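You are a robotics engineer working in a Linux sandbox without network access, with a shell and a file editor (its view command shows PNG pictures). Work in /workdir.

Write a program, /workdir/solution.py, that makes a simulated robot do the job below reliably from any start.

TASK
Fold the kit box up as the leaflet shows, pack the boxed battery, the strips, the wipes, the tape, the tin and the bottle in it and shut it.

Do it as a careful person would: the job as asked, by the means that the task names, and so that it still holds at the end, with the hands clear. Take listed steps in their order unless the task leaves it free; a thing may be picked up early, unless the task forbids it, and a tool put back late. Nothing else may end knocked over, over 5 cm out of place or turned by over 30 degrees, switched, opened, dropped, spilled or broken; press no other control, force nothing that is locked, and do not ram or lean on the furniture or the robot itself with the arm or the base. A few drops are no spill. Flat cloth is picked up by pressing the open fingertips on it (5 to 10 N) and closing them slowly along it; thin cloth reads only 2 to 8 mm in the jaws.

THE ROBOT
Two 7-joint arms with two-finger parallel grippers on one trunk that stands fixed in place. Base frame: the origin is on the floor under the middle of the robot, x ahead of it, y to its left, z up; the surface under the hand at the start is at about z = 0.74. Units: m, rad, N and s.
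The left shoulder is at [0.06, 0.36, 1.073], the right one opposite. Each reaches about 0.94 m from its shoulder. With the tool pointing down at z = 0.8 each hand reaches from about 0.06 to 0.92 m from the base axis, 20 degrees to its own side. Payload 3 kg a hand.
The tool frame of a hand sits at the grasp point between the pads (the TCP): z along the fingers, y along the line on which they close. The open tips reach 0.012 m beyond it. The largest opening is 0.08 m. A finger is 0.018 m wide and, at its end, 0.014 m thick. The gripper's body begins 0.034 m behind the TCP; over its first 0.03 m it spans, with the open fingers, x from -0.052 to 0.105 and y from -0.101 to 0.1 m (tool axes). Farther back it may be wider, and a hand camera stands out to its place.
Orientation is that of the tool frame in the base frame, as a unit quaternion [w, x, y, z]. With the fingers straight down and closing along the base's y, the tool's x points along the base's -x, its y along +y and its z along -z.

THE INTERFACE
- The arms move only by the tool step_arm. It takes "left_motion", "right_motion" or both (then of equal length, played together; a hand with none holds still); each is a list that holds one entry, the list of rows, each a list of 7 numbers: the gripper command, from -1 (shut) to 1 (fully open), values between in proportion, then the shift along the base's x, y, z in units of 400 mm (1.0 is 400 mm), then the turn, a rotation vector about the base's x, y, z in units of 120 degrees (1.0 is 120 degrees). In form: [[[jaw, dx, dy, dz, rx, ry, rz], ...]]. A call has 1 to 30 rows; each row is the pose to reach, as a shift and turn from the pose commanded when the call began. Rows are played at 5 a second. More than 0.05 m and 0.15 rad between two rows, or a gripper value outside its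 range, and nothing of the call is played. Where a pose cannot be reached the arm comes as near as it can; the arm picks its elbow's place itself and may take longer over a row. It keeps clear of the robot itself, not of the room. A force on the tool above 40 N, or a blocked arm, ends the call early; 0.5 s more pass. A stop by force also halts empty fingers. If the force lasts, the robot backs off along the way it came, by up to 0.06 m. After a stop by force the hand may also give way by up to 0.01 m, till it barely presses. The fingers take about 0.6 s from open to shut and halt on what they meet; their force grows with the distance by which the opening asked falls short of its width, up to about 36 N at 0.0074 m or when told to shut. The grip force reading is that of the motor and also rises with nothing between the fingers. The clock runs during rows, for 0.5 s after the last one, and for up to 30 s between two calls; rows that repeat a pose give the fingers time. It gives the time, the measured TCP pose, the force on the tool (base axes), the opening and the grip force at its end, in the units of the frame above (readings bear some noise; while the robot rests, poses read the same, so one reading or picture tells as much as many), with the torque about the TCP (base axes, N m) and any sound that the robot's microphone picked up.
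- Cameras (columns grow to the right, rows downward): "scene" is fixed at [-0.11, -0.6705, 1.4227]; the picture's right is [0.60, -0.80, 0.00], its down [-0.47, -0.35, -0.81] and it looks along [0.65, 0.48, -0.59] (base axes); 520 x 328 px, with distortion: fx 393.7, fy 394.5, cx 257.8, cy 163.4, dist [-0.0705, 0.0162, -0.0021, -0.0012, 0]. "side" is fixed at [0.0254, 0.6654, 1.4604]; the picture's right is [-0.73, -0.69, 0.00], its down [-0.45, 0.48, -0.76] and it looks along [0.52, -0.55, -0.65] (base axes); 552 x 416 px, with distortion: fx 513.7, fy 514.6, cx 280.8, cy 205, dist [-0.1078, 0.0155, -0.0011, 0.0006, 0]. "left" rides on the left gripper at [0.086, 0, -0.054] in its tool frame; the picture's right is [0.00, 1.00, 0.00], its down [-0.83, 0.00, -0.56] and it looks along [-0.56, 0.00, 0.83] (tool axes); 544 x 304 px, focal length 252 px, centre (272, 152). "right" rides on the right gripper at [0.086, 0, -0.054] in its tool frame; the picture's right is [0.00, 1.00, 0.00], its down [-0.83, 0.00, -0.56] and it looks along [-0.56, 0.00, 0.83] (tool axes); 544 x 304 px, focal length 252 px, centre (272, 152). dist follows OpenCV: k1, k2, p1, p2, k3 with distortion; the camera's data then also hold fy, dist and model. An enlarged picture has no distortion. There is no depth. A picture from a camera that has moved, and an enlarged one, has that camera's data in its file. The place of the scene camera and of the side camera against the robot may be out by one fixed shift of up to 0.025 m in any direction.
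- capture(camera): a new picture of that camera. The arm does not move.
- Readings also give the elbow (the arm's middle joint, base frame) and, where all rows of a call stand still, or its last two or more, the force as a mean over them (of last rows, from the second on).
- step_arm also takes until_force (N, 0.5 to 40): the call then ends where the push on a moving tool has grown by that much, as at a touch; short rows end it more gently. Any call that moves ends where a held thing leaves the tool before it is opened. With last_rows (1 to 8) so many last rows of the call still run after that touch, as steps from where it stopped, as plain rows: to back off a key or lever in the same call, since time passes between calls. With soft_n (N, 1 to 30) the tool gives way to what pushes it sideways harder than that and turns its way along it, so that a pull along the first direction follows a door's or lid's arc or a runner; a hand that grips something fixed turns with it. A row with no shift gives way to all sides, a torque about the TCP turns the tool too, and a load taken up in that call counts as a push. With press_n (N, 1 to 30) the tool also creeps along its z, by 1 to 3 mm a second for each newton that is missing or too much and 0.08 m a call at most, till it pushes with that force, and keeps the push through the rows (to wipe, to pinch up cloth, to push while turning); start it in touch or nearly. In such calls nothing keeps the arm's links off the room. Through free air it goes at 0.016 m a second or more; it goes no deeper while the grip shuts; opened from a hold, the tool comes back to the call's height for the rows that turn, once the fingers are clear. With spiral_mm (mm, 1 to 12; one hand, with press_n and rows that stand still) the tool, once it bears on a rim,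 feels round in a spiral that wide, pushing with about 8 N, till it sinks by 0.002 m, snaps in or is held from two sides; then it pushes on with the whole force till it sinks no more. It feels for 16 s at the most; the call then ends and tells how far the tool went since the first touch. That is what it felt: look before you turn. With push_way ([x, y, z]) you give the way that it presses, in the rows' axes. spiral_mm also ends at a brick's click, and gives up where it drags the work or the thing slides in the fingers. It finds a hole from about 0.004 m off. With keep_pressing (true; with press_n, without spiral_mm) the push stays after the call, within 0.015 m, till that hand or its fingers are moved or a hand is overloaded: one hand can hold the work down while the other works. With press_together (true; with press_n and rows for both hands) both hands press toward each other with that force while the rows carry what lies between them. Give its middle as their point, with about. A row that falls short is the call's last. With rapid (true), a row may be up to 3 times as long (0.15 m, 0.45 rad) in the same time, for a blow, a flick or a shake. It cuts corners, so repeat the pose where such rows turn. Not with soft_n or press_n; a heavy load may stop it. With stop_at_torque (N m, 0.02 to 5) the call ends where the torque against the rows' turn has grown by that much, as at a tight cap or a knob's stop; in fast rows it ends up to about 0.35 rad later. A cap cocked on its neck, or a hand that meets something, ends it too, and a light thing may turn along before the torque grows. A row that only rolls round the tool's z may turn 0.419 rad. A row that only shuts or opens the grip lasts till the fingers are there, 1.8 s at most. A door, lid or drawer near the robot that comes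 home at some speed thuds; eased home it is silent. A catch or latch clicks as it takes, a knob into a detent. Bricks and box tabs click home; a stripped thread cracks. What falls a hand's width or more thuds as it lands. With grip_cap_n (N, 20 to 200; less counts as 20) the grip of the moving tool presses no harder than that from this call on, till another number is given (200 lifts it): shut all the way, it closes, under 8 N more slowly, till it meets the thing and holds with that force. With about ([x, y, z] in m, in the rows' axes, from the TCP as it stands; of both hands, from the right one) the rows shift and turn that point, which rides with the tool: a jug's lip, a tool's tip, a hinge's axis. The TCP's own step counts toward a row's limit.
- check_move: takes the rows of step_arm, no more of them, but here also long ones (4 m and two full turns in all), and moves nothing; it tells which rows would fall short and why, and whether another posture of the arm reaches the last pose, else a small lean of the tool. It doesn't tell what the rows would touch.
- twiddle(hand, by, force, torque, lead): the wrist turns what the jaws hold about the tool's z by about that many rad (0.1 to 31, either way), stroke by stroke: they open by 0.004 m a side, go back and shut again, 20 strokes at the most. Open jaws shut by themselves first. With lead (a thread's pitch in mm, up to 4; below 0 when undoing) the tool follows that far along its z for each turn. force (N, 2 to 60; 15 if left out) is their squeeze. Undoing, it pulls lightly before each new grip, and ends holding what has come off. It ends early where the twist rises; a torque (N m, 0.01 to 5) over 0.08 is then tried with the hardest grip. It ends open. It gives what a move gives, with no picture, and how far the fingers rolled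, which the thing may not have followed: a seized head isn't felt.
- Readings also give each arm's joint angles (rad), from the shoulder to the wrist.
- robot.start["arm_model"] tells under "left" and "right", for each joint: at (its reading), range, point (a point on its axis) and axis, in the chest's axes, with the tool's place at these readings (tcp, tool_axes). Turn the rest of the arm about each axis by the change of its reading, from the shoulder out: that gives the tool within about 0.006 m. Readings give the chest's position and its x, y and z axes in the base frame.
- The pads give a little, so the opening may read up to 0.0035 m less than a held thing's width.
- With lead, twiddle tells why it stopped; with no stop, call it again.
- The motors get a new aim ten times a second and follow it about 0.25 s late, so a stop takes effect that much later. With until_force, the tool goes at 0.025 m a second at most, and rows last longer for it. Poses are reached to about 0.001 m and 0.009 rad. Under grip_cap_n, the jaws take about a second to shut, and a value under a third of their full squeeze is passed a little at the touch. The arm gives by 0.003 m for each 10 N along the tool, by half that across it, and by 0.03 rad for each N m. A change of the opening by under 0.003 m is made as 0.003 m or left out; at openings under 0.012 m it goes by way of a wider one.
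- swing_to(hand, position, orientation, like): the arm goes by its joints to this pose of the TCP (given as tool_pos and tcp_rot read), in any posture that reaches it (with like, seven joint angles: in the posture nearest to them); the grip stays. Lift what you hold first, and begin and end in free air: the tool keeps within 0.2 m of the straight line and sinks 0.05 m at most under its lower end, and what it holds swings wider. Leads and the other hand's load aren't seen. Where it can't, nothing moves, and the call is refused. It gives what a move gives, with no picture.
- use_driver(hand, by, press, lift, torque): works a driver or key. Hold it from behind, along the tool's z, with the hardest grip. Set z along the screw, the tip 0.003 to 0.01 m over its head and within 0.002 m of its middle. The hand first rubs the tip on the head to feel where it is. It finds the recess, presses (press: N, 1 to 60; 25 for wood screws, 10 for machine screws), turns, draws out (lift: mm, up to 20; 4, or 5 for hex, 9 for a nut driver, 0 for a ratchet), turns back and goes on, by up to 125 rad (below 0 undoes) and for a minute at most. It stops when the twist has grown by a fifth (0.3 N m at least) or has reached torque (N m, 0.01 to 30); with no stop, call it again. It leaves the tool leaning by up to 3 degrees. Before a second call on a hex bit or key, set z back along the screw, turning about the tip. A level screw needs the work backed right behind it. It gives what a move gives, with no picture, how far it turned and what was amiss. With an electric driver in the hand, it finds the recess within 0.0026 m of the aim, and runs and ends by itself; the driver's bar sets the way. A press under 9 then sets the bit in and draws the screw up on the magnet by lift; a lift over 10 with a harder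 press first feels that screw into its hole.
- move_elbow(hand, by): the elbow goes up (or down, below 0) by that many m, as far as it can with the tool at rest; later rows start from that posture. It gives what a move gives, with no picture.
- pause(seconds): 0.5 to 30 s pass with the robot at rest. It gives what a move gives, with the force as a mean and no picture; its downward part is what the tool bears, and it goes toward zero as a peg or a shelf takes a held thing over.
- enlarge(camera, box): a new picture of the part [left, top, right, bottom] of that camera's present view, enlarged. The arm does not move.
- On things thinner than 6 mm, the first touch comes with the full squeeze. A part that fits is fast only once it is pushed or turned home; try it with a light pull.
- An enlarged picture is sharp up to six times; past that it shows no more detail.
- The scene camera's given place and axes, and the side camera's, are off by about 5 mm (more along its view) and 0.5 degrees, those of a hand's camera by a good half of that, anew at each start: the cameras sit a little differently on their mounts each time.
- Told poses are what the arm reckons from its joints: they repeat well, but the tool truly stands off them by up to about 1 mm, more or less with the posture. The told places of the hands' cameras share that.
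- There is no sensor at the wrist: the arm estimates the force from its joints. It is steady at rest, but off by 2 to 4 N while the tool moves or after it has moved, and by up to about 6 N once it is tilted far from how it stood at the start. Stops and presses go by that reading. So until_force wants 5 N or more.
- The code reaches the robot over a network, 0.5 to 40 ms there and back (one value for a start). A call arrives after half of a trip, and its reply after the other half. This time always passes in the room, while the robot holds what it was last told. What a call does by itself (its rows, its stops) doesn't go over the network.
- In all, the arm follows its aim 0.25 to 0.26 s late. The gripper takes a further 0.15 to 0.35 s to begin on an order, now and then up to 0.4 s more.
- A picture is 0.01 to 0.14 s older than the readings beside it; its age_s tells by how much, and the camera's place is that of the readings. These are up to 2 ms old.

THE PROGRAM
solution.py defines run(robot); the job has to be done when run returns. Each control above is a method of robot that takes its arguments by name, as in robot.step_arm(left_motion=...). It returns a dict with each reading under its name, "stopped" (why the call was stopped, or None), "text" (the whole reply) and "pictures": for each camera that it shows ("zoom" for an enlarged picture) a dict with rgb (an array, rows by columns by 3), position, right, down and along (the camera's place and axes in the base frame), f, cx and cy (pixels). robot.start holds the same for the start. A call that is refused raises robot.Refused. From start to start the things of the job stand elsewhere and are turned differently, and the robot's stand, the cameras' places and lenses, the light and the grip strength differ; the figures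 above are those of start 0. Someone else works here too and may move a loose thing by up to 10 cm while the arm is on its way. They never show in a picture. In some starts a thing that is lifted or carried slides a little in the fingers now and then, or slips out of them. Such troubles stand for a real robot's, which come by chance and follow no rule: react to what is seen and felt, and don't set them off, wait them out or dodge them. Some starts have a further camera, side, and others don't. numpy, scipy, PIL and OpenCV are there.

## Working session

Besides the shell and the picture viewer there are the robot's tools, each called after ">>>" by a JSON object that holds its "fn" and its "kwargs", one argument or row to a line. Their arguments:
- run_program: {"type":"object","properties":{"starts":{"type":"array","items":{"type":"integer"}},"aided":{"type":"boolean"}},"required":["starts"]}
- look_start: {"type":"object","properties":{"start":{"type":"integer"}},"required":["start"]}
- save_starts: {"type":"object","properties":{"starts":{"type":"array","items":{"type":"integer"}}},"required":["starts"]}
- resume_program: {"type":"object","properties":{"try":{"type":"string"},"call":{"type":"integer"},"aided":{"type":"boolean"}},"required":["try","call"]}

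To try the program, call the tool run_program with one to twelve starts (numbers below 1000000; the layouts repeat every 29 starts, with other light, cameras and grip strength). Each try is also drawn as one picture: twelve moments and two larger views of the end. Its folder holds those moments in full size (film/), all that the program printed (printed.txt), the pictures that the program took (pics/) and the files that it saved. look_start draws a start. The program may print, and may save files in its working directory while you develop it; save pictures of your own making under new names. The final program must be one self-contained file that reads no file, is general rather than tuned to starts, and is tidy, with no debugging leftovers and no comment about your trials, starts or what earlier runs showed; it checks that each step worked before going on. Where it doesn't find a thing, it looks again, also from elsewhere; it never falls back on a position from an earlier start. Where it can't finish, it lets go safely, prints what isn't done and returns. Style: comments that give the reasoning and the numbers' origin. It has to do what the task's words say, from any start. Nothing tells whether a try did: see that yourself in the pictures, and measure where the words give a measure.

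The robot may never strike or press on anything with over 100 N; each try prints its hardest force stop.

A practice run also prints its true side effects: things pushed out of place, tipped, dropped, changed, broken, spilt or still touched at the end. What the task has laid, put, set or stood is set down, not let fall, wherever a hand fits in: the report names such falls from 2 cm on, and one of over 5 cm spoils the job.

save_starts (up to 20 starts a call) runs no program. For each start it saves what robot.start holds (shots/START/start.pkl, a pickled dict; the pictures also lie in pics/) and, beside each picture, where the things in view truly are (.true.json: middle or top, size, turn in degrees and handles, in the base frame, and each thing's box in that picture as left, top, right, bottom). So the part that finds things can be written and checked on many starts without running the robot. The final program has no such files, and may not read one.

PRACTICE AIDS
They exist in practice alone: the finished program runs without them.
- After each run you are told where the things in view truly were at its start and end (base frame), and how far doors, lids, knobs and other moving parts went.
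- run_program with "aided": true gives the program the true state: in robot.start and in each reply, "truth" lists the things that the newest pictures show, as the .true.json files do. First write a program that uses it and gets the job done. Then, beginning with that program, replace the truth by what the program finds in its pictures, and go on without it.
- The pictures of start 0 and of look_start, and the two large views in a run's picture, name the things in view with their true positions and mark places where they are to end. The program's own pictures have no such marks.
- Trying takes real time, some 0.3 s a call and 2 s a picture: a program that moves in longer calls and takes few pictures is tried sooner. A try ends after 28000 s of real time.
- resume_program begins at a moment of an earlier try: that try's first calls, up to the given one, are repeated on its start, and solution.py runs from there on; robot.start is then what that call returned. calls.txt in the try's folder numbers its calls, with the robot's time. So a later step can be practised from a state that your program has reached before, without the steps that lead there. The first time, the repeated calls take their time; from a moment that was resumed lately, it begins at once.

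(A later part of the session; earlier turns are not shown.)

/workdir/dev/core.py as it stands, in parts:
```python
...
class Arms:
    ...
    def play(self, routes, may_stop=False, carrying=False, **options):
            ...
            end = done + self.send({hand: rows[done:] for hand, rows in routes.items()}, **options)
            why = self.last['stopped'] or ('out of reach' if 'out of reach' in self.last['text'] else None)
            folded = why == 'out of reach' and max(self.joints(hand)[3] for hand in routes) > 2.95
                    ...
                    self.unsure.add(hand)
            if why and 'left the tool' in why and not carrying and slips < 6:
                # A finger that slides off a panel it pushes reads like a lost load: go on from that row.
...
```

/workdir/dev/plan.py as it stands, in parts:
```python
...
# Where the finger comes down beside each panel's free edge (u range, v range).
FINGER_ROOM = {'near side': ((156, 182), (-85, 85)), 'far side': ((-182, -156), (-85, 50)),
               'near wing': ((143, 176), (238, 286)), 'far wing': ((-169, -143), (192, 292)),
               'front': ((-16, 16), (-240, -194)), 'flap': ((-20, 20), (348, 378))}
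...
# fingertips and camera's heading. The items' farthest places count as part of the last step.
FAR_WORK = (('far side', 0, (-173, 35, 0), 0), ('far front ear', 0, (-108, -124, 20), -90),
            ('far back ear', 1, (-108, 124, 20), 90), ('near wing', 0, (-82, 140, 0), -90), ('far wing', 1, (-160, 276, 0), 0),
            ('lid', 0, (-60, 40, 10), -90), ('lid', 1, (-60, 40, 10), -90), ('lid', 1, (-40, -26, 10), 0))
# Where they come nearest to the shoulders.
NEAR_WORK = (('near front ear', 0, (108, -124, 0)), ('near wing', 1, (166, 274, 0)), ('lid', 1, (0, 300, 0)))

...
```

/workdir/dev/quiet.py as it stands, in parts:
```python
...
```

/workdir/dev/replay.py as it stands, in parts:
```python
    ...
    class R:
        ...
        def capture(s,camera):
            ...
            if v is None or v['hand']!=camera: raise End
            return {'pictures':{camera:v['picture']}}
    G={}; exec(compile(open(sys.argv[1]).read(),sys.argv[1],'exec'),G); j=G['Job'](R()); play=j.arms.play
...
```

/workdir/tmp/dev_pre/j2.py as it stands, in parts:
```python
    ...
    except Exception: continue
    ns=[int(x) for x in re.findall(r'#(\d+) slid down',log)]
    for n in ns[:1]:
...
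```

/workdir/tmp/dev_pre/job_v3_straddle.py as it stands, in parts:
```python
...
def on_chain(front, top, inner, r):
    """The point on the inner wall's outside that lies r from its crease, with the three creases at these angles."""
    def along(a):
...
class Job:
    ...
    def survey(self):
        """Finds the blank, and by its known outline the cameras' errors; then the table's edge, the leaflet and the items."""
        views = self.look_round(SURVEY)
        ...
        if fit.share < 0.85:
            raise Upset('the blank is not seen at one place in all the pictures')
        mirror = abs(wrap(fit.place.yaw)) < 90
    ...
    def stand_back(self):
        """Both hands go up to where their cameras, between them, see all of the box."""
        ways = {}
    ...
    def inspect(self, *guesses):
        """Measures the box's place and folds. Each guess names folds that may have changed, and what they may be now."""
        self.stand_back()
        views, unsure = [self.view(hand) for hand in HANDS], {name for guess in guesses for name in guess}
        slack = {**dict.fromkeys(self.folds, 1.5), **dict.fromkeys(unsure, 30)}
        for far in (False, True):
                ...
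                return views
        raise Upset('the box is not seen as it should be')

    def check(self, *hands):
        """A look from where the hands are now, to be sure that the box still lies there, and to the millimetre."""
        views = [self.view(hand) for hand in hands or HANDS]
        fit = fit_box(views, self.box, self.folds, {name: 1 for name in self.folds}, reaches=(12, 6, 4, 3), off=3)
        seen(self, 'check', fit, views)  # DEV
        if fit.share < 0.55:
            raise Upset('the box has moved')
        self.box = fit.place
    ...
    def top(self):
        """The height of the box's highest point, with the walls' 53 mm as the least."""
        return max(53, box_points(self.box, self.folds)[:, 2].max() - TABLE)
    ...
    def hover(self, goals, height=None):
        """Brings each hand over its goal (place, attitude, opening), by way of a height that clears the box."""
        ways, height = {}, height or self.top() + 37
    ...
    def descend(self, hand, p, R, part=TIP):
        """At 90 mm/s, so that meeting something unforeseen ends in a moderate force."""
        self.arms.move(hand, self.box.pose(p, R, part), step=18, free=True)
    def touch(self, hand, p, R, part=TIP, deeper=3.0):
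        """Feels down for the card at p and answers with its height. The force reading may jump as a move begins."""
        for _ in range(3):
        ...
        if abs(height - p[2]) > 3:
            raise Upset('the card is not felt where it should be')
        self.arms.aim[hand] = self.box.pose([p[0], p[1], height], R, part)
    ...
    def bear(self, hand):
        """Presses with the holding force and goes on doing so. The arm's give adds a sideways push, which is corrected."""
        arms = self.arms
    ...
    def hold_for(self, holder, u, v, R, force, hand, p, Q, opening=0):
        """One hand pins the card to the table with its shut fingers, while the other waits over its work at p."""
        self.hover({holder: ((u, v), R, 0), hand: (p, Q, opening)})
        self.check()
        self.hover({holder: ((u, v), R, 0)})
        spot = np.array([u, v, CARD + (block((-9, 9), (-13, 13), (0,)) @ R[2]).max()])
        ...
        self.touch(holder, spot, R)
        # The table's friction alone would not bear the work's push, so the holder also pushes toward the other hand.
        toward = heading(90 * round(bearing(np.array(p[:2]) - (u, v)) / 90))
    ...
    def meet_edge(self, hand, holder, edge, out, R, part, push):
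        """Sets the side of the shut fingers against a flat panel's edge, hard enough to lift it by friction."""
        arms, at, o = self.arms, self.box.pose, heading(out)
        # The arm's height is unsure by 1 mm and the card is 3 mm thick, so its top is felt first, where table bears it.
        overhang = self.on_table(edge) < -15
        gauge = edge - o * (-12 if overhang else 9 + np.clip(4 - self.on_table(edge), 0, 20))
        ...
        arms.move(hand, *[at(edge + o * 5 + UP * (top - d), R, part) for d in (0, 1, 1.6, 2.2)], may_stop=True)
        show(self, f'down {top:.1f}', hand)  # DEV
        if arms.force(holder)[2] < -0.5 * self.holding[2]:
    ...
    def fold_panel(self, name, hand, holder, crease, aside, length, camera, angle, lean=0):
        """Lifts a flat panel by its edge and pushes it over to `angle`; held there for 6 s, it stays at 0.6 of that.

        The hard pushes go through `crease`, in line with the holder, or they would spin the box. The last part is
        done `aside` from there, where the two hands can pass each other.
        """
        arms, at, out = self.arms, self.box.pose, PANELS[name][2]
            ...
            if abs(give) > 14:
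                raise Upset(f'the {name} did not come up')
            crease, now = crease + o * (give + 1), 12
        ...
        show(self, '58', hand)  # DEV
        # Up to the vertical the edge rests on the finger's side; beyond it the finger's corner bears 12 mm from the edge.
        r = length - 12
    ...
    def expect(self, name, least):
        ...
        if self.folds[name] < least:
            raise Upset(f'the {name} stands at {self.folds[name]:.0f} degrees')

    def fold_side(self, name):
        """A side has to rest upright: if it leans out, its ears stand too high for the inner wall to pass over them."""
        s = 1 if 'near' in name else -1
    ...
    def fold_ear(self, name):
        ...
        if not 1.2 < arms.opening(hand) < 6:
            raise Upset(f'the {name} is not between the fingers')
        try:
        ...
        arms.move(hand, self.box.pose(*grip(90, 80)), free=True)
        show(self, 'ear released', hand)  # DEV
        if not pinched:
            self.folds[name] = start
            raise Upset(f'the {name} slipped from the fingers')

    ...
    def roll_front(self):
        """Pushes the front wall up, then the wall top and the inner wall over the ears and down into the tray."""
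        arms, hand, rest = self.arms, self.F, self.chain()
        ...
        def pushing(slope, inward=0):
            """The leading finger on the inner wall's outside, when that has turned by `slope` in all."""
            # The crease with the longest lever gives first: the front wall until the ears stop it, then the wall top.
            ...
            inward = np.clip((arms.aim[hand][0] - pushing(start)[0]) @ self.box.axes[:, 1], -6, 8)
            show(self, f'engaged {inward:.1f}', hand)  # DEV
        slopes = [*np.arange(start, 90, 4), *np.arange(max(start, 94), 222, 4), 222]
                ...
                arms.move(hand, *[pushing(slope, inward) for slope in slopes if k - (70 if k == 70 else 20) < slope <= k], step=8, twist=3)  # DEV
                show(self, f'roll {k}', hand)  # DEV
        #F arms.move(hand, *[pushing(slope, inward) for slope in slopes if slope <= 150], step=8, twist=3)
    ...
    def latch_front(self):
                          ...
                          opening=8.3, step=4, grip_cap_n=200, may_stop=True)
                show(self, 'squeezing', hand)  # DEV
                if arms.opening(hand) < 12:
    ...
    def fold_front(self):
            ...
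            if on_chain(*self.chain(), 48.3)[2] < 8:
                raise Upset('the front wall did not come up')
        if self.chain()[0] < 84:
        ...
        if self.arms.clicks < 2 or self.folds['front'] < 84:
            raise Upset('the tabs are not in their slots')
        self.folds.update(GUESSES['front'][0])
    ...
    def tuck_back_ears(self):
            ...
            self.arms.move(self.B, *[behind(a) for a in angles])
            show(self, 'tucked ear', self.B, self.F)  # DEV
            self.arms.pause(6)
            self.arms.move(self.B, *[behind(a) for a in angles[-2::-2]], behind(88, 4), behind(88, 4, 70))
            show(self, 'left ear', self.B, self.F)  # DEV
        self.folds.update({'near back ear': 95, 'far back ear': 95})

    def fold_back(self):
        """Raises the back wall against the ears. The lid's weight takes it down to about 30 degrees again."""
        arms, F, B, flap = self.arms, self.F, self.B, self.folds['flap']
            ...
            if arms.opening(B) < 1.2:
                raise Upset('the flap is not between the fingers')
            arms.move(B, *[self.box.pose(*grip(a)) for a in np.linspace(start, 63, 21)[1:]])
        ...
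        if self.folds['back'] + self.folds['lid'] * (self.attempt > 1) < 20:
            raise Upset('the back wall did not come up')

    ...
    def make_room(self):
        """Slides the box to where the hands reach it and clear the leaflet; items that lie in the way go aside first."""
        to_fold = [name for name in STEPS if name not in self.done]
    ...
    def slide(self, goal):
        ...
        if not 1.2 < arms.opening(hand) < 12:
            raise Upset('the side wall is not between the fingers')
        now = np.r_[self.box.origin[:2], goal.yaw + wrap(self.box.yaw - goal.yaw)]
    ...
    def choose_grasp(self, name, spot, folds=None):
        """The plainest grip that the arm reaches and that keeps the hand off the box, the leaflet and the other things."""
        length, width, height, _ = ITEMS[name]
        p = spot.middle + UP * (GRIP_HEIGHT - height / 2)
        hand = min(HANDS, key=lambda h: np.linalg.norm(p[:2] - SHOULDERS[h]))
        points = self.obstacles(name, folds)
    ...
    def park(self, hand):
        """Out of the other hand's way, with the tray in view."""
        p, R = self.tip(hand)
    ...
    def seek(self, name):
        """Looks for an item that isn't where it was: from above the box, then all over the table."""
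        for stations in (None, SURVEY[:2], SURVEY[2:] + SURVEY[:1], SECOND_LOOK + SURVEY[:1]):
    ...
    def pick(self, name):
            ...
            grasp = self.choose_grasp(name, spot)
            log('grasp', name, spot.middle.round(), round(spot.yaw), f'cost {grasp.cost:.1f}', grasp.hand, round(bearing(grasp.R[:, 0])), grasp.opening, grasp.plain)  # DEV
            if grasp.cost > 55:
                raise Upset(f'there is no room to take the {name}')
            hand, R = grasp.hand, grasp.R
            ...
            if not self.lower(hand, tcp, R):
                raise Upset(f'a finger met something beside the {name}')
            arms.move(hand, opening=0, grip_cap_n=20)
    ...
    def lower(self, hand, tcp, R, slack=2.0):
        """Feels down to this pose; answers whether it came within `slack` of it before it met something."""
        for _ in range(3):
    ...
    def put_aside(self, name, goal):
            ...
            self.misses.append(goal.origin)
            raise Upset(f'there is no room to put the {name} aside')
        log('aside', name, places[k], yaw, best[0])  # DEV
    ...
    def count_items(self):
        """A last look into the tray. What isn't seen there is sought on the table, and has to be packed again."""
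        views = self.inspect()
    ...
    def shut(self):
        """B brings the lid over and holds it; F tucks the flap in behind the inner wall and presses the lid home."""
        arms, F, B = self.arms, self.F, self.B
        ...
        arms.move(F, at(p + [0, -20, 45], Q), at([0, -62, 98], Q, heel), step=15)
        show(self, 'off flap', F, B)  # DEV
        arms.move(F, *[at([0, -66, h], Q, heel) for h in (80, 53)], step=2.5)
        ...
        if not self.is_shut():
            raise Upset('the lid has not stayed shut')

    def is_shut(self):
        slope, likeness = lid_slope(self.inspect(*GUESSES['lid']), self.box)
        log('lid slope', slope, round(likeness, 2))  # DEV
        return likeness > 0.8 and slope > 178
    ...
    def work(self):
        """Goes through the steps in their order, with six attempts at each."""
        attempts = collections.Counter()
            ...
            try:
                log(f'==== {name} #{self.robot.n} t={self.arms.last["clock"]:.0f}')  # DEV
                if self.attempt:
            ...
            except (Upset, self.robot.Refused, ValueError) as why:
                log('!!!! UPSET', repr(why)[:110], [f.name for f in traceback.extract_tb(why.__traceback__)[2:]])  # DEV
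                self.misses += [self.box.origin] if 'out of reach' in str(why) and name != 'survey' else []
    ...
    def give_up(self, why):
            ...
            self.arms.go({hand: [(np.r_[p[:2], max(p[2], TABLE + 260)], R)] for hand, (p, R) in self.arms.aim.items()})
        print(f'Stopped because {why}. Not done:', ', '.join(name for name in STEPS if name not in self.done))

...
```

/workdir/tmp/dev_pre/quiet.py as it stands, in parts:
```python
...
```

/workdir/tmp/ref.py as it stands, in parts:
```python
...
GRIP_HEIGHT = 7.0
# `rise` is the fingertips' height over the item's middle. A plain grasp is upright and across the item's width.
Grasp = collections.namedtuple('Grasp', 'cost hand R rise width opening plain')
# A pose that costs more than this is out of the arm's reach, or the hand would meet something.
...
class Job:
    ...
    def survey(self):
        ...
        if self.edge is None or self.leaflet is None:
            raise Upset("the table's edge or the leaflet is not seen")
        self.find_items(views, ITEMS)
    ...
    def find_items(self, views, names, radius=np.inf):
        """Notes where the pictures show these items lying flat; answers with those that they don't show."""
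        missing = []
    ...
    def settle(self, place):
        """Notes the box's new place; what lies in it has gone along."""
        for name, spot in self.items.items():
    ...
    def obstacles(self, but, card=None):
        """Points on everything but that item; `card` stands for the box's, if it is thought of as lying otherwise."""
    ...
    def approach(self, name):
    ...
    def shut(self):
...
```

```bash
cd /workdir; python3 dev/p.py <<'E'
@@ vision
    """The way along a panel that has turned up by `a` from lying toward the lid; for the front's, count from 180 down."""
==
    """The way along a panel that has turned up by `a` from lying flat toward +v."""
E
cat > dev/job.py <<'E'


# ---------------------------------------------------------------- looking and simple moves

# Fingertips and attitude of each hand, and their opening, for the first looks from 320 to 400 mm above the table. The
# cameras face three ways, which shows their errors on the mounts, and open fingers hide other parts than shut ones.
SURVEY = (((380, 260, 1140), (180, 12, 0), (380, -300, 1140), (180, 12, 0), 80),
          ((380, 260, 1140), (180, 12, 0), (380, -300, 1140), (180, 12, 0), 0),
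          ((520, 170, 1080), (90, 0, 0), (520, -230, 1080), (270, 0, 0), 0),
          ((720, 300, 1090), (20, 15, 200), (720, -350, 1090), (340, 15, 160), 80))
# For what those don't show: the rest of the table within the arms' reach.
SECOND_LOOK = (((620, 380, 1090), (180, 10, 0), (620, -430, 1090), (180, 10, 0), 80),
               ((480, 420, 1060), (90, 20, 270), (480, -480, 1060), (270, 20, 90), 80),
               ((780, 330, 1090), (90, 10, 270), (780, -380, 1090), (270, 10, 90), 80))
# The flap and the wings are bent while the table still bears the lid, so the back wall goes up after them.
STEPS = ('survey', 'near side', 'far side', 'near front ear', 'far front ear', 'near back ear', 'far back ear', 'front',
         'flap', 'near wing', 'far wing', 'back', *ITEMS, 'count', 'lid')
# How the creases of a step that bends several may rest after it, from done to hardly begun: the fits start from these.
GUESSES = {
    'front': [dict(front=a, top=b, inner=c)
              for a, b, c in ((89.5, 88, 92), (78, 35, 60), (52, 52, 45), (50, 25, 5), (22, 22, 18), (20, 5, 0), (6, 4, 0))],
    'back': [dict(back=a, lid=b) for a, b in ((30, 3), (45, 3), (14, 22), (15, 0), (0, 0))],
    'lid': [dict(back=88, lid=92, flap=88), dict(back=75, lid=57, flap=70), dict(back=60, lid=30), dict(back=30, lid=3)]}


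class Bench:
    """What is known of the table, and the looks and moves that all steps need.

    F is the hand at the box's front wall, B the one at its lid. Places are in the box's axes unless said otherwise.
    """

    def __init__(self, robot):
        self.robot, self.arms = robot, Arms(robot)
        self.mounts = {hand: np.zeros(6) for hand in HANDS}
        self.box = self.F = self.B = self.edge = self.span = self.leaflet = self.clutter = None
        self.folds, self.items, self.held, self.dropped, self.done = {}, {}, {}, set(), []
        # The step's attempt, the box's places at which the arms fell short in it, and the holder's force.
        self.attempt, self.misses, self.holding = 0, [], np.zeros(3)

    def view(self, hand):
        picture = self.robot.capture(camera=hand)['pictures'][hand]
        keep(self, picture, hand)  # DEV
        return View(picture, hand, self.mounts[hand], robot_parts(self.arms.last))

    def look_round(self, stations):
        # Each new attempt looks from a little elsewhere.
        views, shift = [], heading(100 * self.attempt) * (35 if self.attempt else 0)
        for left, left_attitude, right, right_attitude, opening in stations:
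            ways = {}
            for hand, p, angles in (('left', left, left_attitude), ('right', right, right_attitude)):
                q, Q = self.arms.aim[hand]
                ways[hand] = [(np.r_[q[:2], max(q[2], TABLE + 320)], Q), (p + shift, attitude(*angles), opening)]
            self.arms.go(ways)
            views += [self.view(hand) for hand in HANDS]
        return views

    def survey(self):
        """Finds the blank, and by its known outline the cameras' errors; then the table's edge, the leaflet and the items."""
        views = self.look_round(SURVEY)
        fit = fit_box(views[:4], search_box(views[:4], Frame(500, 0, 0), {}, range(0, 360, 6)), {}, {})
        mounts = {hand: np.zeros(6) for hand in HANDS}
        fit = fit_box(views, fit.place, {}, {}, mounts, (8, 4, 3, 3))
        log('survey', fit.share, mounts)  # DEV
        if fit.share < 0.85:
            raise Upset('the blank is not seen at one place in all the pictures')
        mirror = abs(wrap(fit.place.yaw)) < 90
        self.mounts, self.box = mounts, Frame(*fit.place.origin[:2], fit.place.yaw, mirror)
        self.F, self.B = HANDS[::-1] if mirror else HANDS
        self.edge, self.leaflet = find_table_edge(views, self.box), find_leaflet(views, self.box)
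        if self.edge is None or self.leaflet is None:
            raise Upset("the table's edge or the leaflet is not seen")
        self.find_items(views, ITEMS)
        if len(self.items) < len(ITEMS):
            views += self.look_round(SECOND_LOOK)
            self.find_items(views, ITEMS)
        self.clutter = find_clutter(views, self.box, self.leaflet, self.edge, self.items)
        # Between the outermost things that lie on it, there is surely table.
        ys = [spot.middle[1] for spot in self.items.values()] + list(self.box.point([(0, -190, 0), (0, 300, 0)])[:, 1])
        self.span = min(ys) - 10, max(ys) + 10
        log('edge', np.round(self.edge, 2), 'leaflet', self.leaflet.middle.round(), 'clutter', len(self.clutter) // 3, {n: s.middle[:2].round().tolist() for n, s in self.items.items()})  # DEV
        # A close look tells a camera's shift on its mount from its turn.
        self.arms.go({hand: [(np.array([480.0, y, TABLE + 320]), attitude(180))] for hand, y in zip(HANDS, (250, -250))})
        self.hover({self.F: ((40, -110), attitude(0), 0), self.B: ((40, 230), attitude(0), 0)})
        views, mounts = views[:8] + [self.view(hand) for hand in HANDS], dict(mounts)
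        fit = fit_box(views, self.box, {}, {}, mounts, (6, 4, 3))
        log('survey', fit.share, mounts)  # DEV
        if fit.share > 0.93:
            self.mounts, self.box = mounts, fit.place

    def find_items(self, views, names, radius=np.inf):
        """Notes where the pictures show these items lying flat; answers with those that they don't show."""
        missing = []
        for name in names:
            def possible(p):
                return self.could_lie(p) and (name not in self.items or np.linalg.norm(p - self.items[name].middle) < radius)

            spot = agree(views, name, TABLE + CARD * (name in self.done), possible)
            if spot:
                level = TABLE + CARD * self.over_floor(spot.middle)
                self.items[name] = spot._replace(middle=np.r_[spot.middle[:2], level + ITEMS[name][2] / 2])
            else:
                missing.append(name)
        return missing

    def on_table(self, p):
        """How far these points of the base frame lie beyond the table's near edge."""
        return p[..., 0] - self.edge[0] - self.edge[1] * p[..., 1]

    def could_lie(self, p):
        """On the table and not on the leaflet; higher than an item on edge only on the box."""
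        borne = (p[..., 2] < TABLE + 36) | (abs(self.box.local(p)[..., :2] - (0, 100)) < (130, 215)).all(-1)
        return borne & (self.on_table(p) > -10) & (self.leaflet.gap(p) > 10)

    def over_floor(self, p):
        return (abs(self.box.local(p)[:2]) < (106, 89)).all()

    def in_tray(self, name):
        return 'front' in self.done and self.over_floor(self.items[name].middle)

    def loose(self):
        return {name: spot for name, spot in self.items.items() if name not in self.done and not self.in_tray(name)}

    def settle(self, place):
        """Notes the box's new place; what lies in it has gone along."""
        for name, spot in self.items.items():
            if self.in_tray(name):
                middle = place.point(self.box.local(spot.middle))
                self.items[name] = spot._replace(middle=middle, yaw=spot.yaw + place.yaw - self.box.yaw)
        self.box = place

    def stand_back(self):
        """Both hands go up to where their cameras, between them, see all of the box."""
        goals, height = {self.F: np.array([100, -110, 260]), self.B: np.array([100, 230, 260])}, self.top() + 40
        tips = {hand: self.tip(hand) for hand in HANDS}
        self.arms.go({hand: [self.box.pose([p[0], p[1], max(p[2], height)], R)] for hand, (p, R) in tips.items()})
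        # The hand that stands more in the other's way goes first.
        for hand in sorted(HANDS, key=lambda h: np.linalg.norm((tips[h][0] - goals[other(h)])[:2])):
            self.arms.go({hand: [self.box.pose(goals[hand], attitude(0, 12, 180)) + (0,)]})
            self.arms.unwind(hand)

    def inspect(self, *guesses):
        """Measures the box's place and folds. Each guess names folds that may have changed, and what they may be now.

        If the box isn't found where it was, it is sought all over the table. Someone may have moved an item, too.
        """
        self.stand_back()
        views, unsure = [self.view(hand) for hand in HANDS], {name for guess in guesses for name in guess}
        slack = {**dict.fromkeys(self.folds, 1.5), **dict.fromkeys(unsure, 30)}
        for spans in ((), (40, 10)):
            fits, place = [], self.box
            for guess in guesses or ({},):
                folds = {**self.folds, **guess}
                for span in spans:
                    place = search_box(views, place, folds, place.yaw + np.linspace(-span, span, 17))
                fits.append(fit_box(views, place, folds, slack))
            fit = min(fits, key=lambda f: f.misfit)
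            seen(self, 'inspect', fit, views)  # DEV
            if fit.share > 0.8 and fit.unsure < 1.5:
                self.settle(fit.place)
                self.folds.update({name: fit.folds[name] for name in unsure})
                self.find_items(views, self.loose(), 130)
                return views
        raise Upset('the box is not seen as it should be')

    def check(self, *hands):
        """A look from where the hands are now, to be sure that the box still lies there, and to the millimetre.

        From close by, shadows and the hands hide part of the outline; a box that has moved leaves hardly any of it.
        """
        views = [self.view(hand) for hand in hands or HANDS]
        fit = fit_box(views, self.box, self.folds, dict.fromkeys(self.folds, 1), reaches=(12, 6, 4, 3), off=3)
        seen(self, 'check', fit, views)  # DEV
        if fit.share < (0.4 if self.attempt else 0.55):
            raise Upset('the box has moved')
        self.settle(fit.place)

    def tip(self, hand, part=TIP):
        return self.box.unpose(self.arms.aim[hand], part)

    def top(self):
        """The height of the box's highest point, with the walls' 53 mm as the least."""
        return max(53, box_points(self.box, self.folds)[:, 2].max() - TABLE)

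    def lift(self, hand, height=90):
        p, R = self.tip(hand)
        self.arms.move(hand, self.box.pose([p[0], p[1], max(p[2], height)], R), free=True)

    def hover(self, goals, height=None):
        """Brings each hand over its goal (place, attitude, opening), by way of a height that clears the box."""
        ways, height = {}, height or self.top() + 37
        for hand, (p, R, opening) in goals.items():
            q, Q = self.tip(hand)
            ways[hand] = [self.box.pose([q[0], q[1], max(q[2], height)], Q), self.box.pose([p[0], p[1], height], R) + (opening,)]
        self.arms.go(ways)

    def descend(self, hand, p, R, part=TIP):
        """At 90 mm/s, so that meeting something unforeseen ends in a moderate force."""
        self.arms.move(hand, self.box.pose(p, R, part), step=18, free=True)


# ---------------------------------------------------------------- folding

def on_chain(front, top, inner, r):
    """The point on the inner wall's outside that lies r from its crease, with the three creases at these angles."""
    slope = front + top + inner
    return [0, -89, 1.5] + (50 * along(front) + 7 * along(front + top) + r * along(slope) + 1.5 * along(slope - 90)) * (1, -1, 1)


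class Folder(Bench):
    """The steps of the leaflet. Card grips the fingers with 0.55 of the push, and a crease gives at 0.2 to 0.3 N m."""

    def touch(self, hand, p, R, part=TIP):
        """Feels down for the card at p and answers with its height. The force reading may jump as a move begins."""
        for _ in range(3):
            through = self.arms.move(hand, self.box.pose(p - UP * 3, R, part), step=1.5, until_force=7, may_stop=True)
            height = self.box.unpose(self.arms.pose(hand), part)[0][2]
            if through or height < p[2] + 1.5:
                break
        if abs(height - p[2]) > 3:
            raise Upset('the card is not felt where it should be')
        self.arms.aim[hand] = self.box.pose([p[0], p[1], height], R, part)
        return height

    def bear(self, hand):
        """Presses with the holding force and goes on doing so. The arm's give adds a sideways push, which is corrected."""
        arms = self.arms
        for share in (0, 1, 1):
            p, R = arms.aim[hand]
            # Sideways, the force changes by about 3 N for each mm.
            shift = share * np.clip((arms.force(hand) + self.holding) * [1, 1, 0] / 3, -5, 5)
            arms.press(hand, [(p + shift, R)] * 3, -self.holding[2], [0, 0, -1], keep_pressing=True, may_stop=True)

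    def hold_for(self, holder, u, v, R, force, hand, p, Q, opening=0):
        """One hand pins the card to the table with its shut fingers, while the other waits over its work at p.

        It presses somewhat harder than the other will push, and leans away from it to leave it room.
        """
        self.hover({holder: ((u, v), R, 0), hand: (p, Q, opening)})
        self.check()
        self.hover({holder: ((u, v), R, 0)})
        # Leaning, the shut fingers (18 by 26 mm) touch with a corner.
        spot = np.array([u, v, CARD + (block((-9, 9), (-13, 13), (0,)) @ R[2]).max()])
        self.descend(holder, spot + UP * 5, R)
        self.touch(holder, spot, R)
        # The table's friction alone would not bear the work's push, so the holder also pushes toward the other hand.
        toward = heading(90 * round(bearing(np.array(p[:2]) - (u, v)) / 90))
        self.holding = force * (self.box.axes @ toward / 5 - UP)
        self.bear(holder)
        show(self, 'holding', holder)  # DEV
        self.check(hand)

    def meet_edge(self, hand, holder, edge, out, R, part, push):
        """Sets the side of the shut fingers against a flat panel's edge, hard enough to lift it by friction.

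        Answers with the fingertips' height: 2.2 mm under the card's top, which keeps them 0.8 mm off the table.
        """
        arms, at, o = self.arms, self.box.pose, heading(out)
        # The arm's height is unsure by 1 mm and the card is 3 mm thick, so its top is felt first, where table bears it.
        # Well beyond the table's edge there is no need: the finger may go below the card there.
        borne = self.on_table(self.box.point(edge))
        overhang = borne < -15
        gauge = edge - o * (-12 if overhang else 9 + np.clip(4 - borne, 0, 20))
        # The hand goes across low down, where its wrist passes under the other arm.
        p, Q = self.tip(hand, part)
        arms.go({hand: [at([p[0], p[1], 30], Q, part), at(gauge + UP * 30, R, part)]})
        self.descend(hand, gauge + UP * 7, R, part)
        top = 0 if overhang else self.touch(hand, gauge + UP * CARD, R, part)
        arms.move(hand, at(gauge + UP * (top + 3), R, part), at(edge + o * 5 + UP * (top + 3), R, part), step=8)
        arms.move(hand, *[at(edge + o * 5 + UP * (top - d), R, part) for d in (0, 1, 1.6, 2.2)], may_stop=True)
        show(self, f'down {top:.1f}', hand)  # DEV
        # A stop by force ends the holder's press.
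        if arms.force(holder)[2] < -0.5 * self.holding[2]:
            self.bear(holder)
        arms.move(hand, at(edge - o * 0.5 + UP * (top - 2.2), R, part), step=2, may_stop=True)
        # The press overshoots by a share of what is missing, so it is built up in steps.
        for force in np.linspace(8, push, 2 + (push > 15)):
            arms.press(hand, [arms.aim[hand]] * 4, force, self.box.way(-o))
        show(self, 'preload', hand, holder)  # DEV
        return top - 2.2

    def fold_panel(self, name, hand, holder, crease, aside, length, camera, angle, lean=0):
        """Lifts a flat panel by its edge and pushes it over to `angle`; held there for 6 s, it stays at 0.6 of that.

        The hard pushes go through `crease`, in line with the holder, or they would spin the box. The last part is
        done `aside` from there, where the two hands can pass each other.
        """
        arms, at, out = self.arms, self.box.pose, PANELS[name][2]
        crease, o, R, way = np.r_[crease, 0.0], heading(out), attitude(camera), self.box.way(-heading(out))
        # `part` is the middle of the fingertips' edge that faces the panel.
        part, now = TIP + np.array([9, 13, 0]) * np.round(R.T @ -o), self.folds.get(name, 0)

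        def rise(p, a, start):
            return at(p + UP * length * (sin(a) - sin(start)) - o * length * (cos(start) - cos(a)), R, part)

        if now < 9:
            # The crease takes up to 6.5 N at the edge, and friction gives half of the push. That carries the edge to
            # 32 degrees, from where it springs back to 12: high enough for the finger's side to get under it.
            push = 22 if name == 'flap' else 16 if name == 'near wing' else 20
            low = self.meet_edge(hand, holder, crease + o * length, out, R, part, push)
            p = self.tip(hand, part)[0]
            arms.press(hand, [rise(p, a, 0) for a in [*np.arange(1, 10, 1.25), *range(10, 33, 2)] + [32] * 6], push, way)
            show(self, 'lifted', hand)  # DEV
            # Where the finger has ended tells how far the box has given way; with no edge to meet, it runs on.
            q = self.box.unpose(arms.pose(hand), part)[0]
            give = (q - crease) @ o - np.sqrt(max(length ** 2 - (q[2] - low) ** 2, 0))
            if abs(give) > 14:
                raise Upset(f'the {name} did not come up')
            crease, now = crease + o * (give + 1), 12
            clear = crease + o * (length + 7) + UP * (q[2] + 8)
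            arms.move(hand, *[at(p, R, part) for p in (q + o * 3 + UP * 8, clear, clear + aside)], step=20, free=True)
        else:
            self.hover({hand: (crease + aside + o * (length * cos(min(now, 85)) + 22), R, 0)}, 60)
        crease = crease + aside
        p = crease + o * (length * cos(min(now, 85)) + 3.5) + UP * max(2.5, length * sin(now) - 12)
        arms.move(hand, at(p + o * 3, R, part), at(p, R, part), step=15, may_stop=True)
        if now < 50:
            # Below 60 degrees a level push would jam, so the finger keeps rising along the edge's arc.
            arms.press(hand, [rise(p, a, now) for a in [now] * 5 + [*np.arange(now + 2, 61, 3)]], 10, way)
        show(self, '58', hand)  # DEV
        # Up to the vertical the edge rests on the finger's side; beyond it the finger's corner bears 12 mm from the edge.
        r = length - 12
        arc = [at(crease + o * (length * cos(a) + 1.5) + UP * (length * sin(a) - 11.5), R, part)
               for a in (68, 76, 84) if a > now - 4]
        over = [at(crease + o * (r * cos(a) + 1.5 * sin(a)) + UP * (1.5 + r * sin(a) - 1.5 * cos(a)),
                   attitude(camera, lean * min(1, (a - 92) / 40), out), part)
                for a in np.linspace(92, angle, int((angle - 92) / 8) + 1)]
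        arms.move(hand, *arc, *over)
        show(self, 'folded', hand)  # DEV
        arms.pause(6)
        arms.move(hand, *over[-2::-2], at(crease + o * 20 + UP * r, R, part), free=True)
        self.folds[name] = 0.58 * angle

    def measure(self, name):
        """An upright panel shows little of its outline and may read too high: it never rests beyond the forecast."""
        forecast = self.folds.get(name, 0)
        # Pushed far over, a side bends its ears back against the flat front and back walls.
        ears = [ear for ear, panel in PANELS.items() if panel[0] == name]
        self.inspect(*[{name: a, **dict.fromkeys(ears, -10 * (a > 70))} for a in (forecast, 45, 15, 0)])
        if forecast > 70:
            self.folds[name] = min(self.folds[name], forecast)

    def expect(self, name, least):
        self.measure(name)
        if self.folds[name] < least:
            raise Upset(f'the {name} stands at {self.folds[name]:.0f} degrees')

    def fold_side(self, name):
        """A side has to rest upright: if it leans out, its ears stand too high for the inner wall to pass over them."""
        s = 1 if 'near' in name else -1
        # The near side is folded by the hand that it points to, so that the arms don't cross; if that falls short, by the other.
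        t = -1 if s > 0 and (self.box.axes[1, 0] > 0) ^ (self.F == 'left') ^ (len(self.misses) % 2 == 1) else 1
        hand, holder = (self.F, self.B)[::t]
        if self.folds.get(name, 0) < 72:
            R = attitude(0, 25, 155 * t) if s > 0 else attitude(0, 19, 90)
            self.hold_for(holder, -40 * s, 47 * t, R, 27, hand, (s * 166, -70 * t), attitude(0))
            self.fold_panel(name, hand, holder, (s * 106.5, 34 * t), np.array([0, -104 * t, 0]), 50, 0, 155, 15)
            self.expect(name, 72)

    def fold_ear(self, name):
        """Pinches an ear and turns it about its crease to 154 degrees: a finger's push would bend the side instead."""
        su, sv = 1 if 'near' in name else -1, 1 if 'back' in name else -1
        arms, (hand, holder) = self.arms, (self.B, self.F)[::sv]
        # The side leans out by about 3 degrees, and the ear's crease with it.
        tilt, start = turn([0, 1, 0], su * 3), max(self.folds.get(name, 0), -8)

        def grip(a, height=31, facing=None):
            """38 mm from the crease, just short of where the ear's corner is cut off."""
            spin = tilt @ turn(UP, su * sv * a)
            return [su * 106.5, sv * 85.7, 1.5] + spin @ [0, sv * 38, height], spin @ (R if facing is None else facing)

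        def sweep(angles):
            arms.move(hand, *[self.box.pose(*grip(a)) for a in angles])

        def rolled(facing):
            rolls = [wrist_roll(hand, self.box.pose(*grip(a, facing=facing))) for a in (77, start, 77, 154)]
            return abs(np.unwrap(np.radians(rolls))).max()

        # Of the two ways to face the ear, the wrist has room for the whole turn in one.
        R = min(attitude(90), attitude(-90), key=rolled)
        if arms.force(holder)[2] > 12 and self.tip(holder)[0][2] < 12:
            # The holder still pins the card from the ear before.
            self.hover({hand: (*grip(start), 40)}, 75)
            self.check(hand)
        else:
            self.hold_for(holder, 0, -170 if sv > 0 else 215, attitude(0, 10, -90 * sv), 25, hand, *grip(start), 40)
        self.descend(hand, *grip(start))
        arms.move(hand, opening=0, grip_cap_n=20)
        show(self, 'pinched', hand)  # DEV
        # One layer of card reads 2 to 3 mm between the pads.
        if not 1.2 < arms.opening(hand) < 6:
            raise Upset(f'the {name} is not between the fingers')
        try:
            sweep(np.arange(start + 7, 154, 7.5).tolist() + [154])
        finally:
            spin = tilt.T @ self.box.unpose(arms.pose(hand))[1] @ R.T
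            self.folds[name] = max(start, 0.58 * ((su * sv * bearing(spin[:, 0]) + 90) % 360 - 90))
        arms.pause(6)
        pinched = arms.opening(hand) > 1.2
        sweep(np.linspace(154, 90, 9)[1:])
        arms.move(hand, opening=30)
        arms.move(hand, self.box.pose(*grip(90, 80)), free=True)
        show(self, 'ear released', hand)  # DEV
        if not pinched:
            self.folds[name] = start
            raise Upset(f'the {name} slipped from the fingers')

    def chain(self):
        """Front wall, wall top and inner wall hang together as a chain of 50, 7 and 48 mm; these are its creases' angles."""
        return [self.folds.get(name, 0) for name in ('front', 'top', 'inner')]

    def raise_front(self):
        """Lifts the flat chain by its end, 73 mm high. Held there for a moment, the end then stays about 25 mm up."""
        arms, at, hand, R, part = self.arms, self.box.pose, self.F, attitude(0), TIP - [0, 13, 0]
        self.hold_for(self.B, 0, 28, attitude(0, 15, 90), 24, hand, (0, -200), R)
        at = self.box.pose
        self.meet_edge(hand, self.B, np.array([0, -194.3, 0]), -90, R, part, 12)
        # A steady push would buckle the 105 mm chain. Bowed by a few mm, it keeps up 10 N by its own spring.
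        p = self.tip(hand, part)[0]
        arms.move(hand, *[at(p + [0, 105 - np.sqrt(105 ** 2 - h * h) + np.interp(h, (3, 40, 73), (0, 3, 5)), h], R, part)
                          for h in [1, 2, 3, 4, 6, 8, *range(10, 74, 3)]])
        show(self, 'lifted', hand)  # DEV
        arms.pause(3)
        p = self.tip(hand, part)[0]
        arms.move(hand, at(p + [0, -4, 8], R, part), at([0, -235, p[2] + 8], R, part), step=20, free=True, may_stop=True)

    def roll_front(self):
        """Pushes the front wall up, then the wall top and the inner wall over the ears and down into the tray."""
        arms, hand, rest = self.arms, self.F, self.chain()
        start = sum(rest)

        def pushing(slope, inward=0):
            """The leading finger on the inner wall's outside, when that has turned by `slope` in all."""
            # The crease with the longest lever gives first: the front wall until the ears stop it, then the wall top.
            # Till then the other two only spring, by the 8 to 14 degrees that a crease bears without giving.
            load = np.clip((slope - start) / 26, 0, 1)
            top, inner = rest[1] + 11 * load, rest[2] + np.interp(slope, (110, 150), (8, 14)) * load
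            # The front wall bends the ears in. Sliding toward the crease, the finger's friction eases that, and beyond
            # 150 degrees it draws the wall back, so that the ears spring out from under the inner wall.
            front = min(slope - top - inner, np.interp(slope, (150, 172), (92, 86)))
            top = min(slope - front - inner, max(79, top))
            p = on_chain(front, top, slope - front - top, np.interp(slope, (92, 150), (42, 34)) if slope > 90 else 48.3)
            if slope <= 90:
                # Up to the vertical the chain's end rests on the finger's side, above its tip.
                p[1] += inward * np.interp(slope, (start + 15, max(start + 16, 80)), (1, 0))
                p[2] = max(p[2] - np.interp(slope, (30, 70, 90), (14, 12, 6.3)), 2.5)
            # The hand leans in, so that the finger keeps its lever when the inner wall comes down on the ears, and it
            # opens, so that the other finger stays outside the front wall.
            lean, opening = np.interp(slope, (135, 173, 208, 222), (0, 25, 42, 45)), np.interp(slope, (98, 125), (0, 50))
            return self.box.pose(p, attitude(0, lean, 90), TIP - [0, opening / 2 + 13, 0]) + (opening,)

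        def straddling(inner, outer, w, lean=0):
            """The two pads at these v, with the inner finger's tip at the height w."""
            return self.box.pose([0, inner, w], attitude(0, lean, 90), TIP - [0, (inner - outer) / 2, 0]) + (inner - outer,)

        p, R = self.box.unpose(pushing(start)[:2])
        p += 12 * np.array([0, -sin(max(start, 90)), -cos(max(start, 90))])
        self.hold_for(self.B, 0, 260, attitude(0, 12, 90), 15, hand, p, R, pushing(start)[2])
        self.descend(hand, p, R)
        inward = 0
        if start < 60:
            # Friction has to carry the end until the push turns the wall by itself.
            arms.move(hand, pushing(start, -2), step=4)
            arms.press(hand, [arms.aim[hand]] * 5, 7, self.box.way([0, 1, 0]))
            inward = np.clip((arms.aim[hand][0] - pushing(start)[0]) @ self.box.axes[:, 1], -6, 8)
            show(self, f'engaged {inward:.1f}', hand)  # DEV
        slopes = [*np.arange(start, 90, 4), *np.arange(max(start, 94), 222, 4), 222]
        for k in (70, 90, 110, 130, 150):  # DEV
            if [1 for slope in slopes if k - (70 if k == 70 else 20) < slope <= k]:  # DEV
                arms.move(hand, *[pushing(slope, inward) for slope in slopes if k - (70 if k == 70 else 20) < slope <= k], step=8, twist=3)  # DEV
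                show(self, f'roll {k}', hand)  # DEV
        #F arms.move(hand, *[pushing(slope, inward) for slope in slopes if slope <= 150], step=8, twist=3)
        # From here on the push goes down into the table, and the leaning hand needs the holder's room.
        p, R = self.tip(self.B)
        arms.move(self.B, self.box.pose(p + UP * 30, R), self.box.pose(p + [0, 90, 90], R), free=True)
        for k in (168, 186, 204, 222):  # DEV
            arms.move(hand, *[pushing(slope, inward) for slope in slopes if k - 18 < slope <= k], step=8, twist=3)  # DEV
            show(self, f'roll {k}', hand)  # DEV
        #F arms.move(hand, *[pushing(slope) for slope in slopes if slope > 150], step=8, twist=3)
        # The hand rights itself, one finger inside the inner wall and one outside the front wall (v = -90.5). The inner
        # one goes down that wall's slope to where it has the most lever.
        states = ((-64, -114, 37, 28), (-61, -106, 33, 12), (-60, -94, 29), (-60, -92, 22), (-58, -92, 12), (-66, -92, 12))
        arms.move(hand, *[straddling(*state) for state in states], step=2.5, twist=2.5)
        show(self, 'rolled', hand)  # DEV

    def latch_front(self):
        """With both walls pinched, the palm presses the wall top down and rocks; eased, the tabs click into their slots.

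        Upright, the two walls are 10 mm thick together, about v = -85.7. The palm lies 46 mm above the fingertips, so it
        meets the wall top with these 7 mm high; aimed 8 mm lower, it presses with about 27 N.
        """
        arms, at, hand, R, down = self.arms, self.box.pose, self.F, attitude(0), [0, 0, -1]
        for rock, pinch in ((2, 5), (2.5, 5), (3, 1.5), (3, 1.5)):
            # The tabs drag on the floor for the last 20 degrees. Each time the inner finger rises, its friction eases them.
            for _ in range(4):
                arms.move(hand, *[at([0, -85.7, 12], attitude(0, 4 * a, 90)) for a in (1, 1, -1, -1) * 2 + (0, 0)],
                          opening=pinch, step=4, grip_cap_n=200, may_stop=True)
                show(self, 'squeezing', hand)  # DEV
                if arms.opening(hand) < 10.3:
                    break
            arms.move(hand, at([0, -85.7, -1], R), step=1.5, may_stop=True)
            show(self, 'down', hand)  # DEV
            arms.press(hand, [at([0, -85.7, -1], attitude(0, rock * a, 90)) for a in (1, 1, -1, -1) * 3 + (0, 0)],
                       30, down, may_stop=True)
            show(self, 'rocked', hand)  # DEV
            arms.press(hand, [arms.aim[hand]] * 8, 30, down, opening=12, may_stop=True)
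            show(self, 'eased', hand)  # DEV
            arms.move(hand, at([0, -85.7, 12], R), step=4, may_stop=True)
            if arms.clicks >= 2:
                break
        arms.move(hand, opening=70)
        self.lift(hand)

    def fold_front(self):
        """Done when both tabs have clicked and the front wall stays upright, which only tabs in their slots make it do."""
        def lower_than(height):
            return self.chain()[0] < 45 and on_chain(*self.chain(), 48.3)[2] < height

        # On the table the edge meets only the very fingertip and may slip off; it then rests 5 mm up, and a second lift holds.
        for _ in range(2):
            if lower_than(10.5):
                self.raise_front()
                self.inspect(*GUESSES['front'][-2:], dict(front=0, top=0, inner=0))
        if lower_than(8):
            raise Upset('the front wall did not come up')
        if self.chain()[0] < 84:
            self.arms.clicks = 0
            self.roll_front()
        else:
            self.hover({self.F: ((0, -81), attitude(0), 45)})
            self.descend(self.F, [0, -81, 12], attitude(0))
        self.latch_front()
        if self.arms.clicks:
            # The wall top bears on the ears, which draws the sides upright.
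            self.folds.update({'near side': 89, 'far side': 89})
        self.inspect(*GUESSES['front'])
        if self.arms.clicks < 2 or self.folds['front'] < 84:
            raise Upset('the tabs are not in their slots')
        self.folds.update(GUESSES['front'][0])

    def fold_flap(self):
        """The flap is left short of square, at 77 degrees, to bear on the inner wall: its friction keeps the lid shut."""
        if self.folds.get('flap', 0) < 70:
            self.hold_for(self.F, 0, 195, attitude(-90, 25, -90), 27, self.B, (0, 350), attitude(90))
            self.fold_panel('flap', self.B, self.F, (0, 307), np.zeros(3), 41, 90, 132)
            self.expect('flap', 70)

    def fold_wing(self, name):
        """The wings are left beyond square, at 96 degrees, so that they pass inside the side walls."""
        if self.folds.get(name, 0) >= 89:
            return
        # The holder stands at the lid's other side: near its edge, or as far out as it can without bending a wing back.
        if 'near' in name:
            self.hold_for(self.F, -82, 224, attitude(-90, 22, -90), 27, self.B, (156, 248), attitude(90))
            self.fold_panel(name, self.B, self.F, (102, 248), np.array([0, 26, 0]), 41.5, 90, 165)
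        else:
            # With its body along v, the hand stays clear of the leaflet.
            self.hold_for(self.F, 69, 224, attitude(-90, 22, -90), 27, self.B, (-153, 276), attitude(0))
            self.fold_panel(name, self.B, self.F, (-102, 248), np.array([0, 26, 0]), 41.5, 0, 165, 20)
        self.expect(name, 89)

    def on_lid(self, back, lid, R):
        """The finger's edge on the lid's outside, 16 mm from its end; while the lid is low, that end rests on the finger."""
        slope, low = back + lid, back + lid < 90
        p = [0, 89, 1.5] + 50 * along(back) + (168 if low else 152) * along(slope) + 1.5 * along(slope - 90)
        return self.box.pose(p, R, TIP - [9, 0, np.interp(slope, (10, 25), (9, 16)) * low])

    def tuck_back_ears(self):
        """An ear that rests short of square overhangs the back wall's crease and jams it. A push gets it farther than a pinch."""
        for su in (1, -1):
            def behind(a, off=0, w=30):
                p = [su * 106.5, 85.7, w] + turn(UP, su * a) @ [su * (1.5 + off), 42, 0]
                return self.box.pose(p, attitude(90, np.interp(a, (90, 140), (0, 14)), 90), TIP + [-9, 13 * su, 0])

            p, R = self.box.unpose(behind(88, 8))
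            self.hover({self.B: (p, R, 0)})
            self.descend(self.B, p, R)
            angles = np.linspace(88, 158, 10)
            self.arms.move(self.B, *[behind(a) for a in angles])
            show(self, 'tucked ear', self.B, self.F)  # DEV
            self.arms.pause(6)
            self.arms.move(self.B, *[behind(a) for a in angles[-2::-2]], behind(88, 4), behind(88, 4, 70))
            show(self, 'left ear', self.B, self.F)  # DEV
        self.folds.update({'near back ear': 95, 'far back ear': 95})

    def raise_lid(self, start):
        """Lifts the flat lid by its flap, far enough for its end to rest with room for a finger under it."""
        arms, hand, flap = self.arms, self.B, self.folds['flap']

        def grip(a):
            """The flap's middle, 218 mm from the back wall's crease, with that at the angle a."""
            return ([0, 89, 1.5] + turn([1, 0, 0], a) @ [0, 218 + 20 * cos(flap), 20 * sin(flap)],
                    turn([1, 0, 0], flap - 90 + min(a, 52)) @ attitude(0))

        self.hover({hand: (*grip(start), 40)})
        self.descend(hand, *grip(start))
        arms.move(hand, opening=0, grip_cap_n=20)
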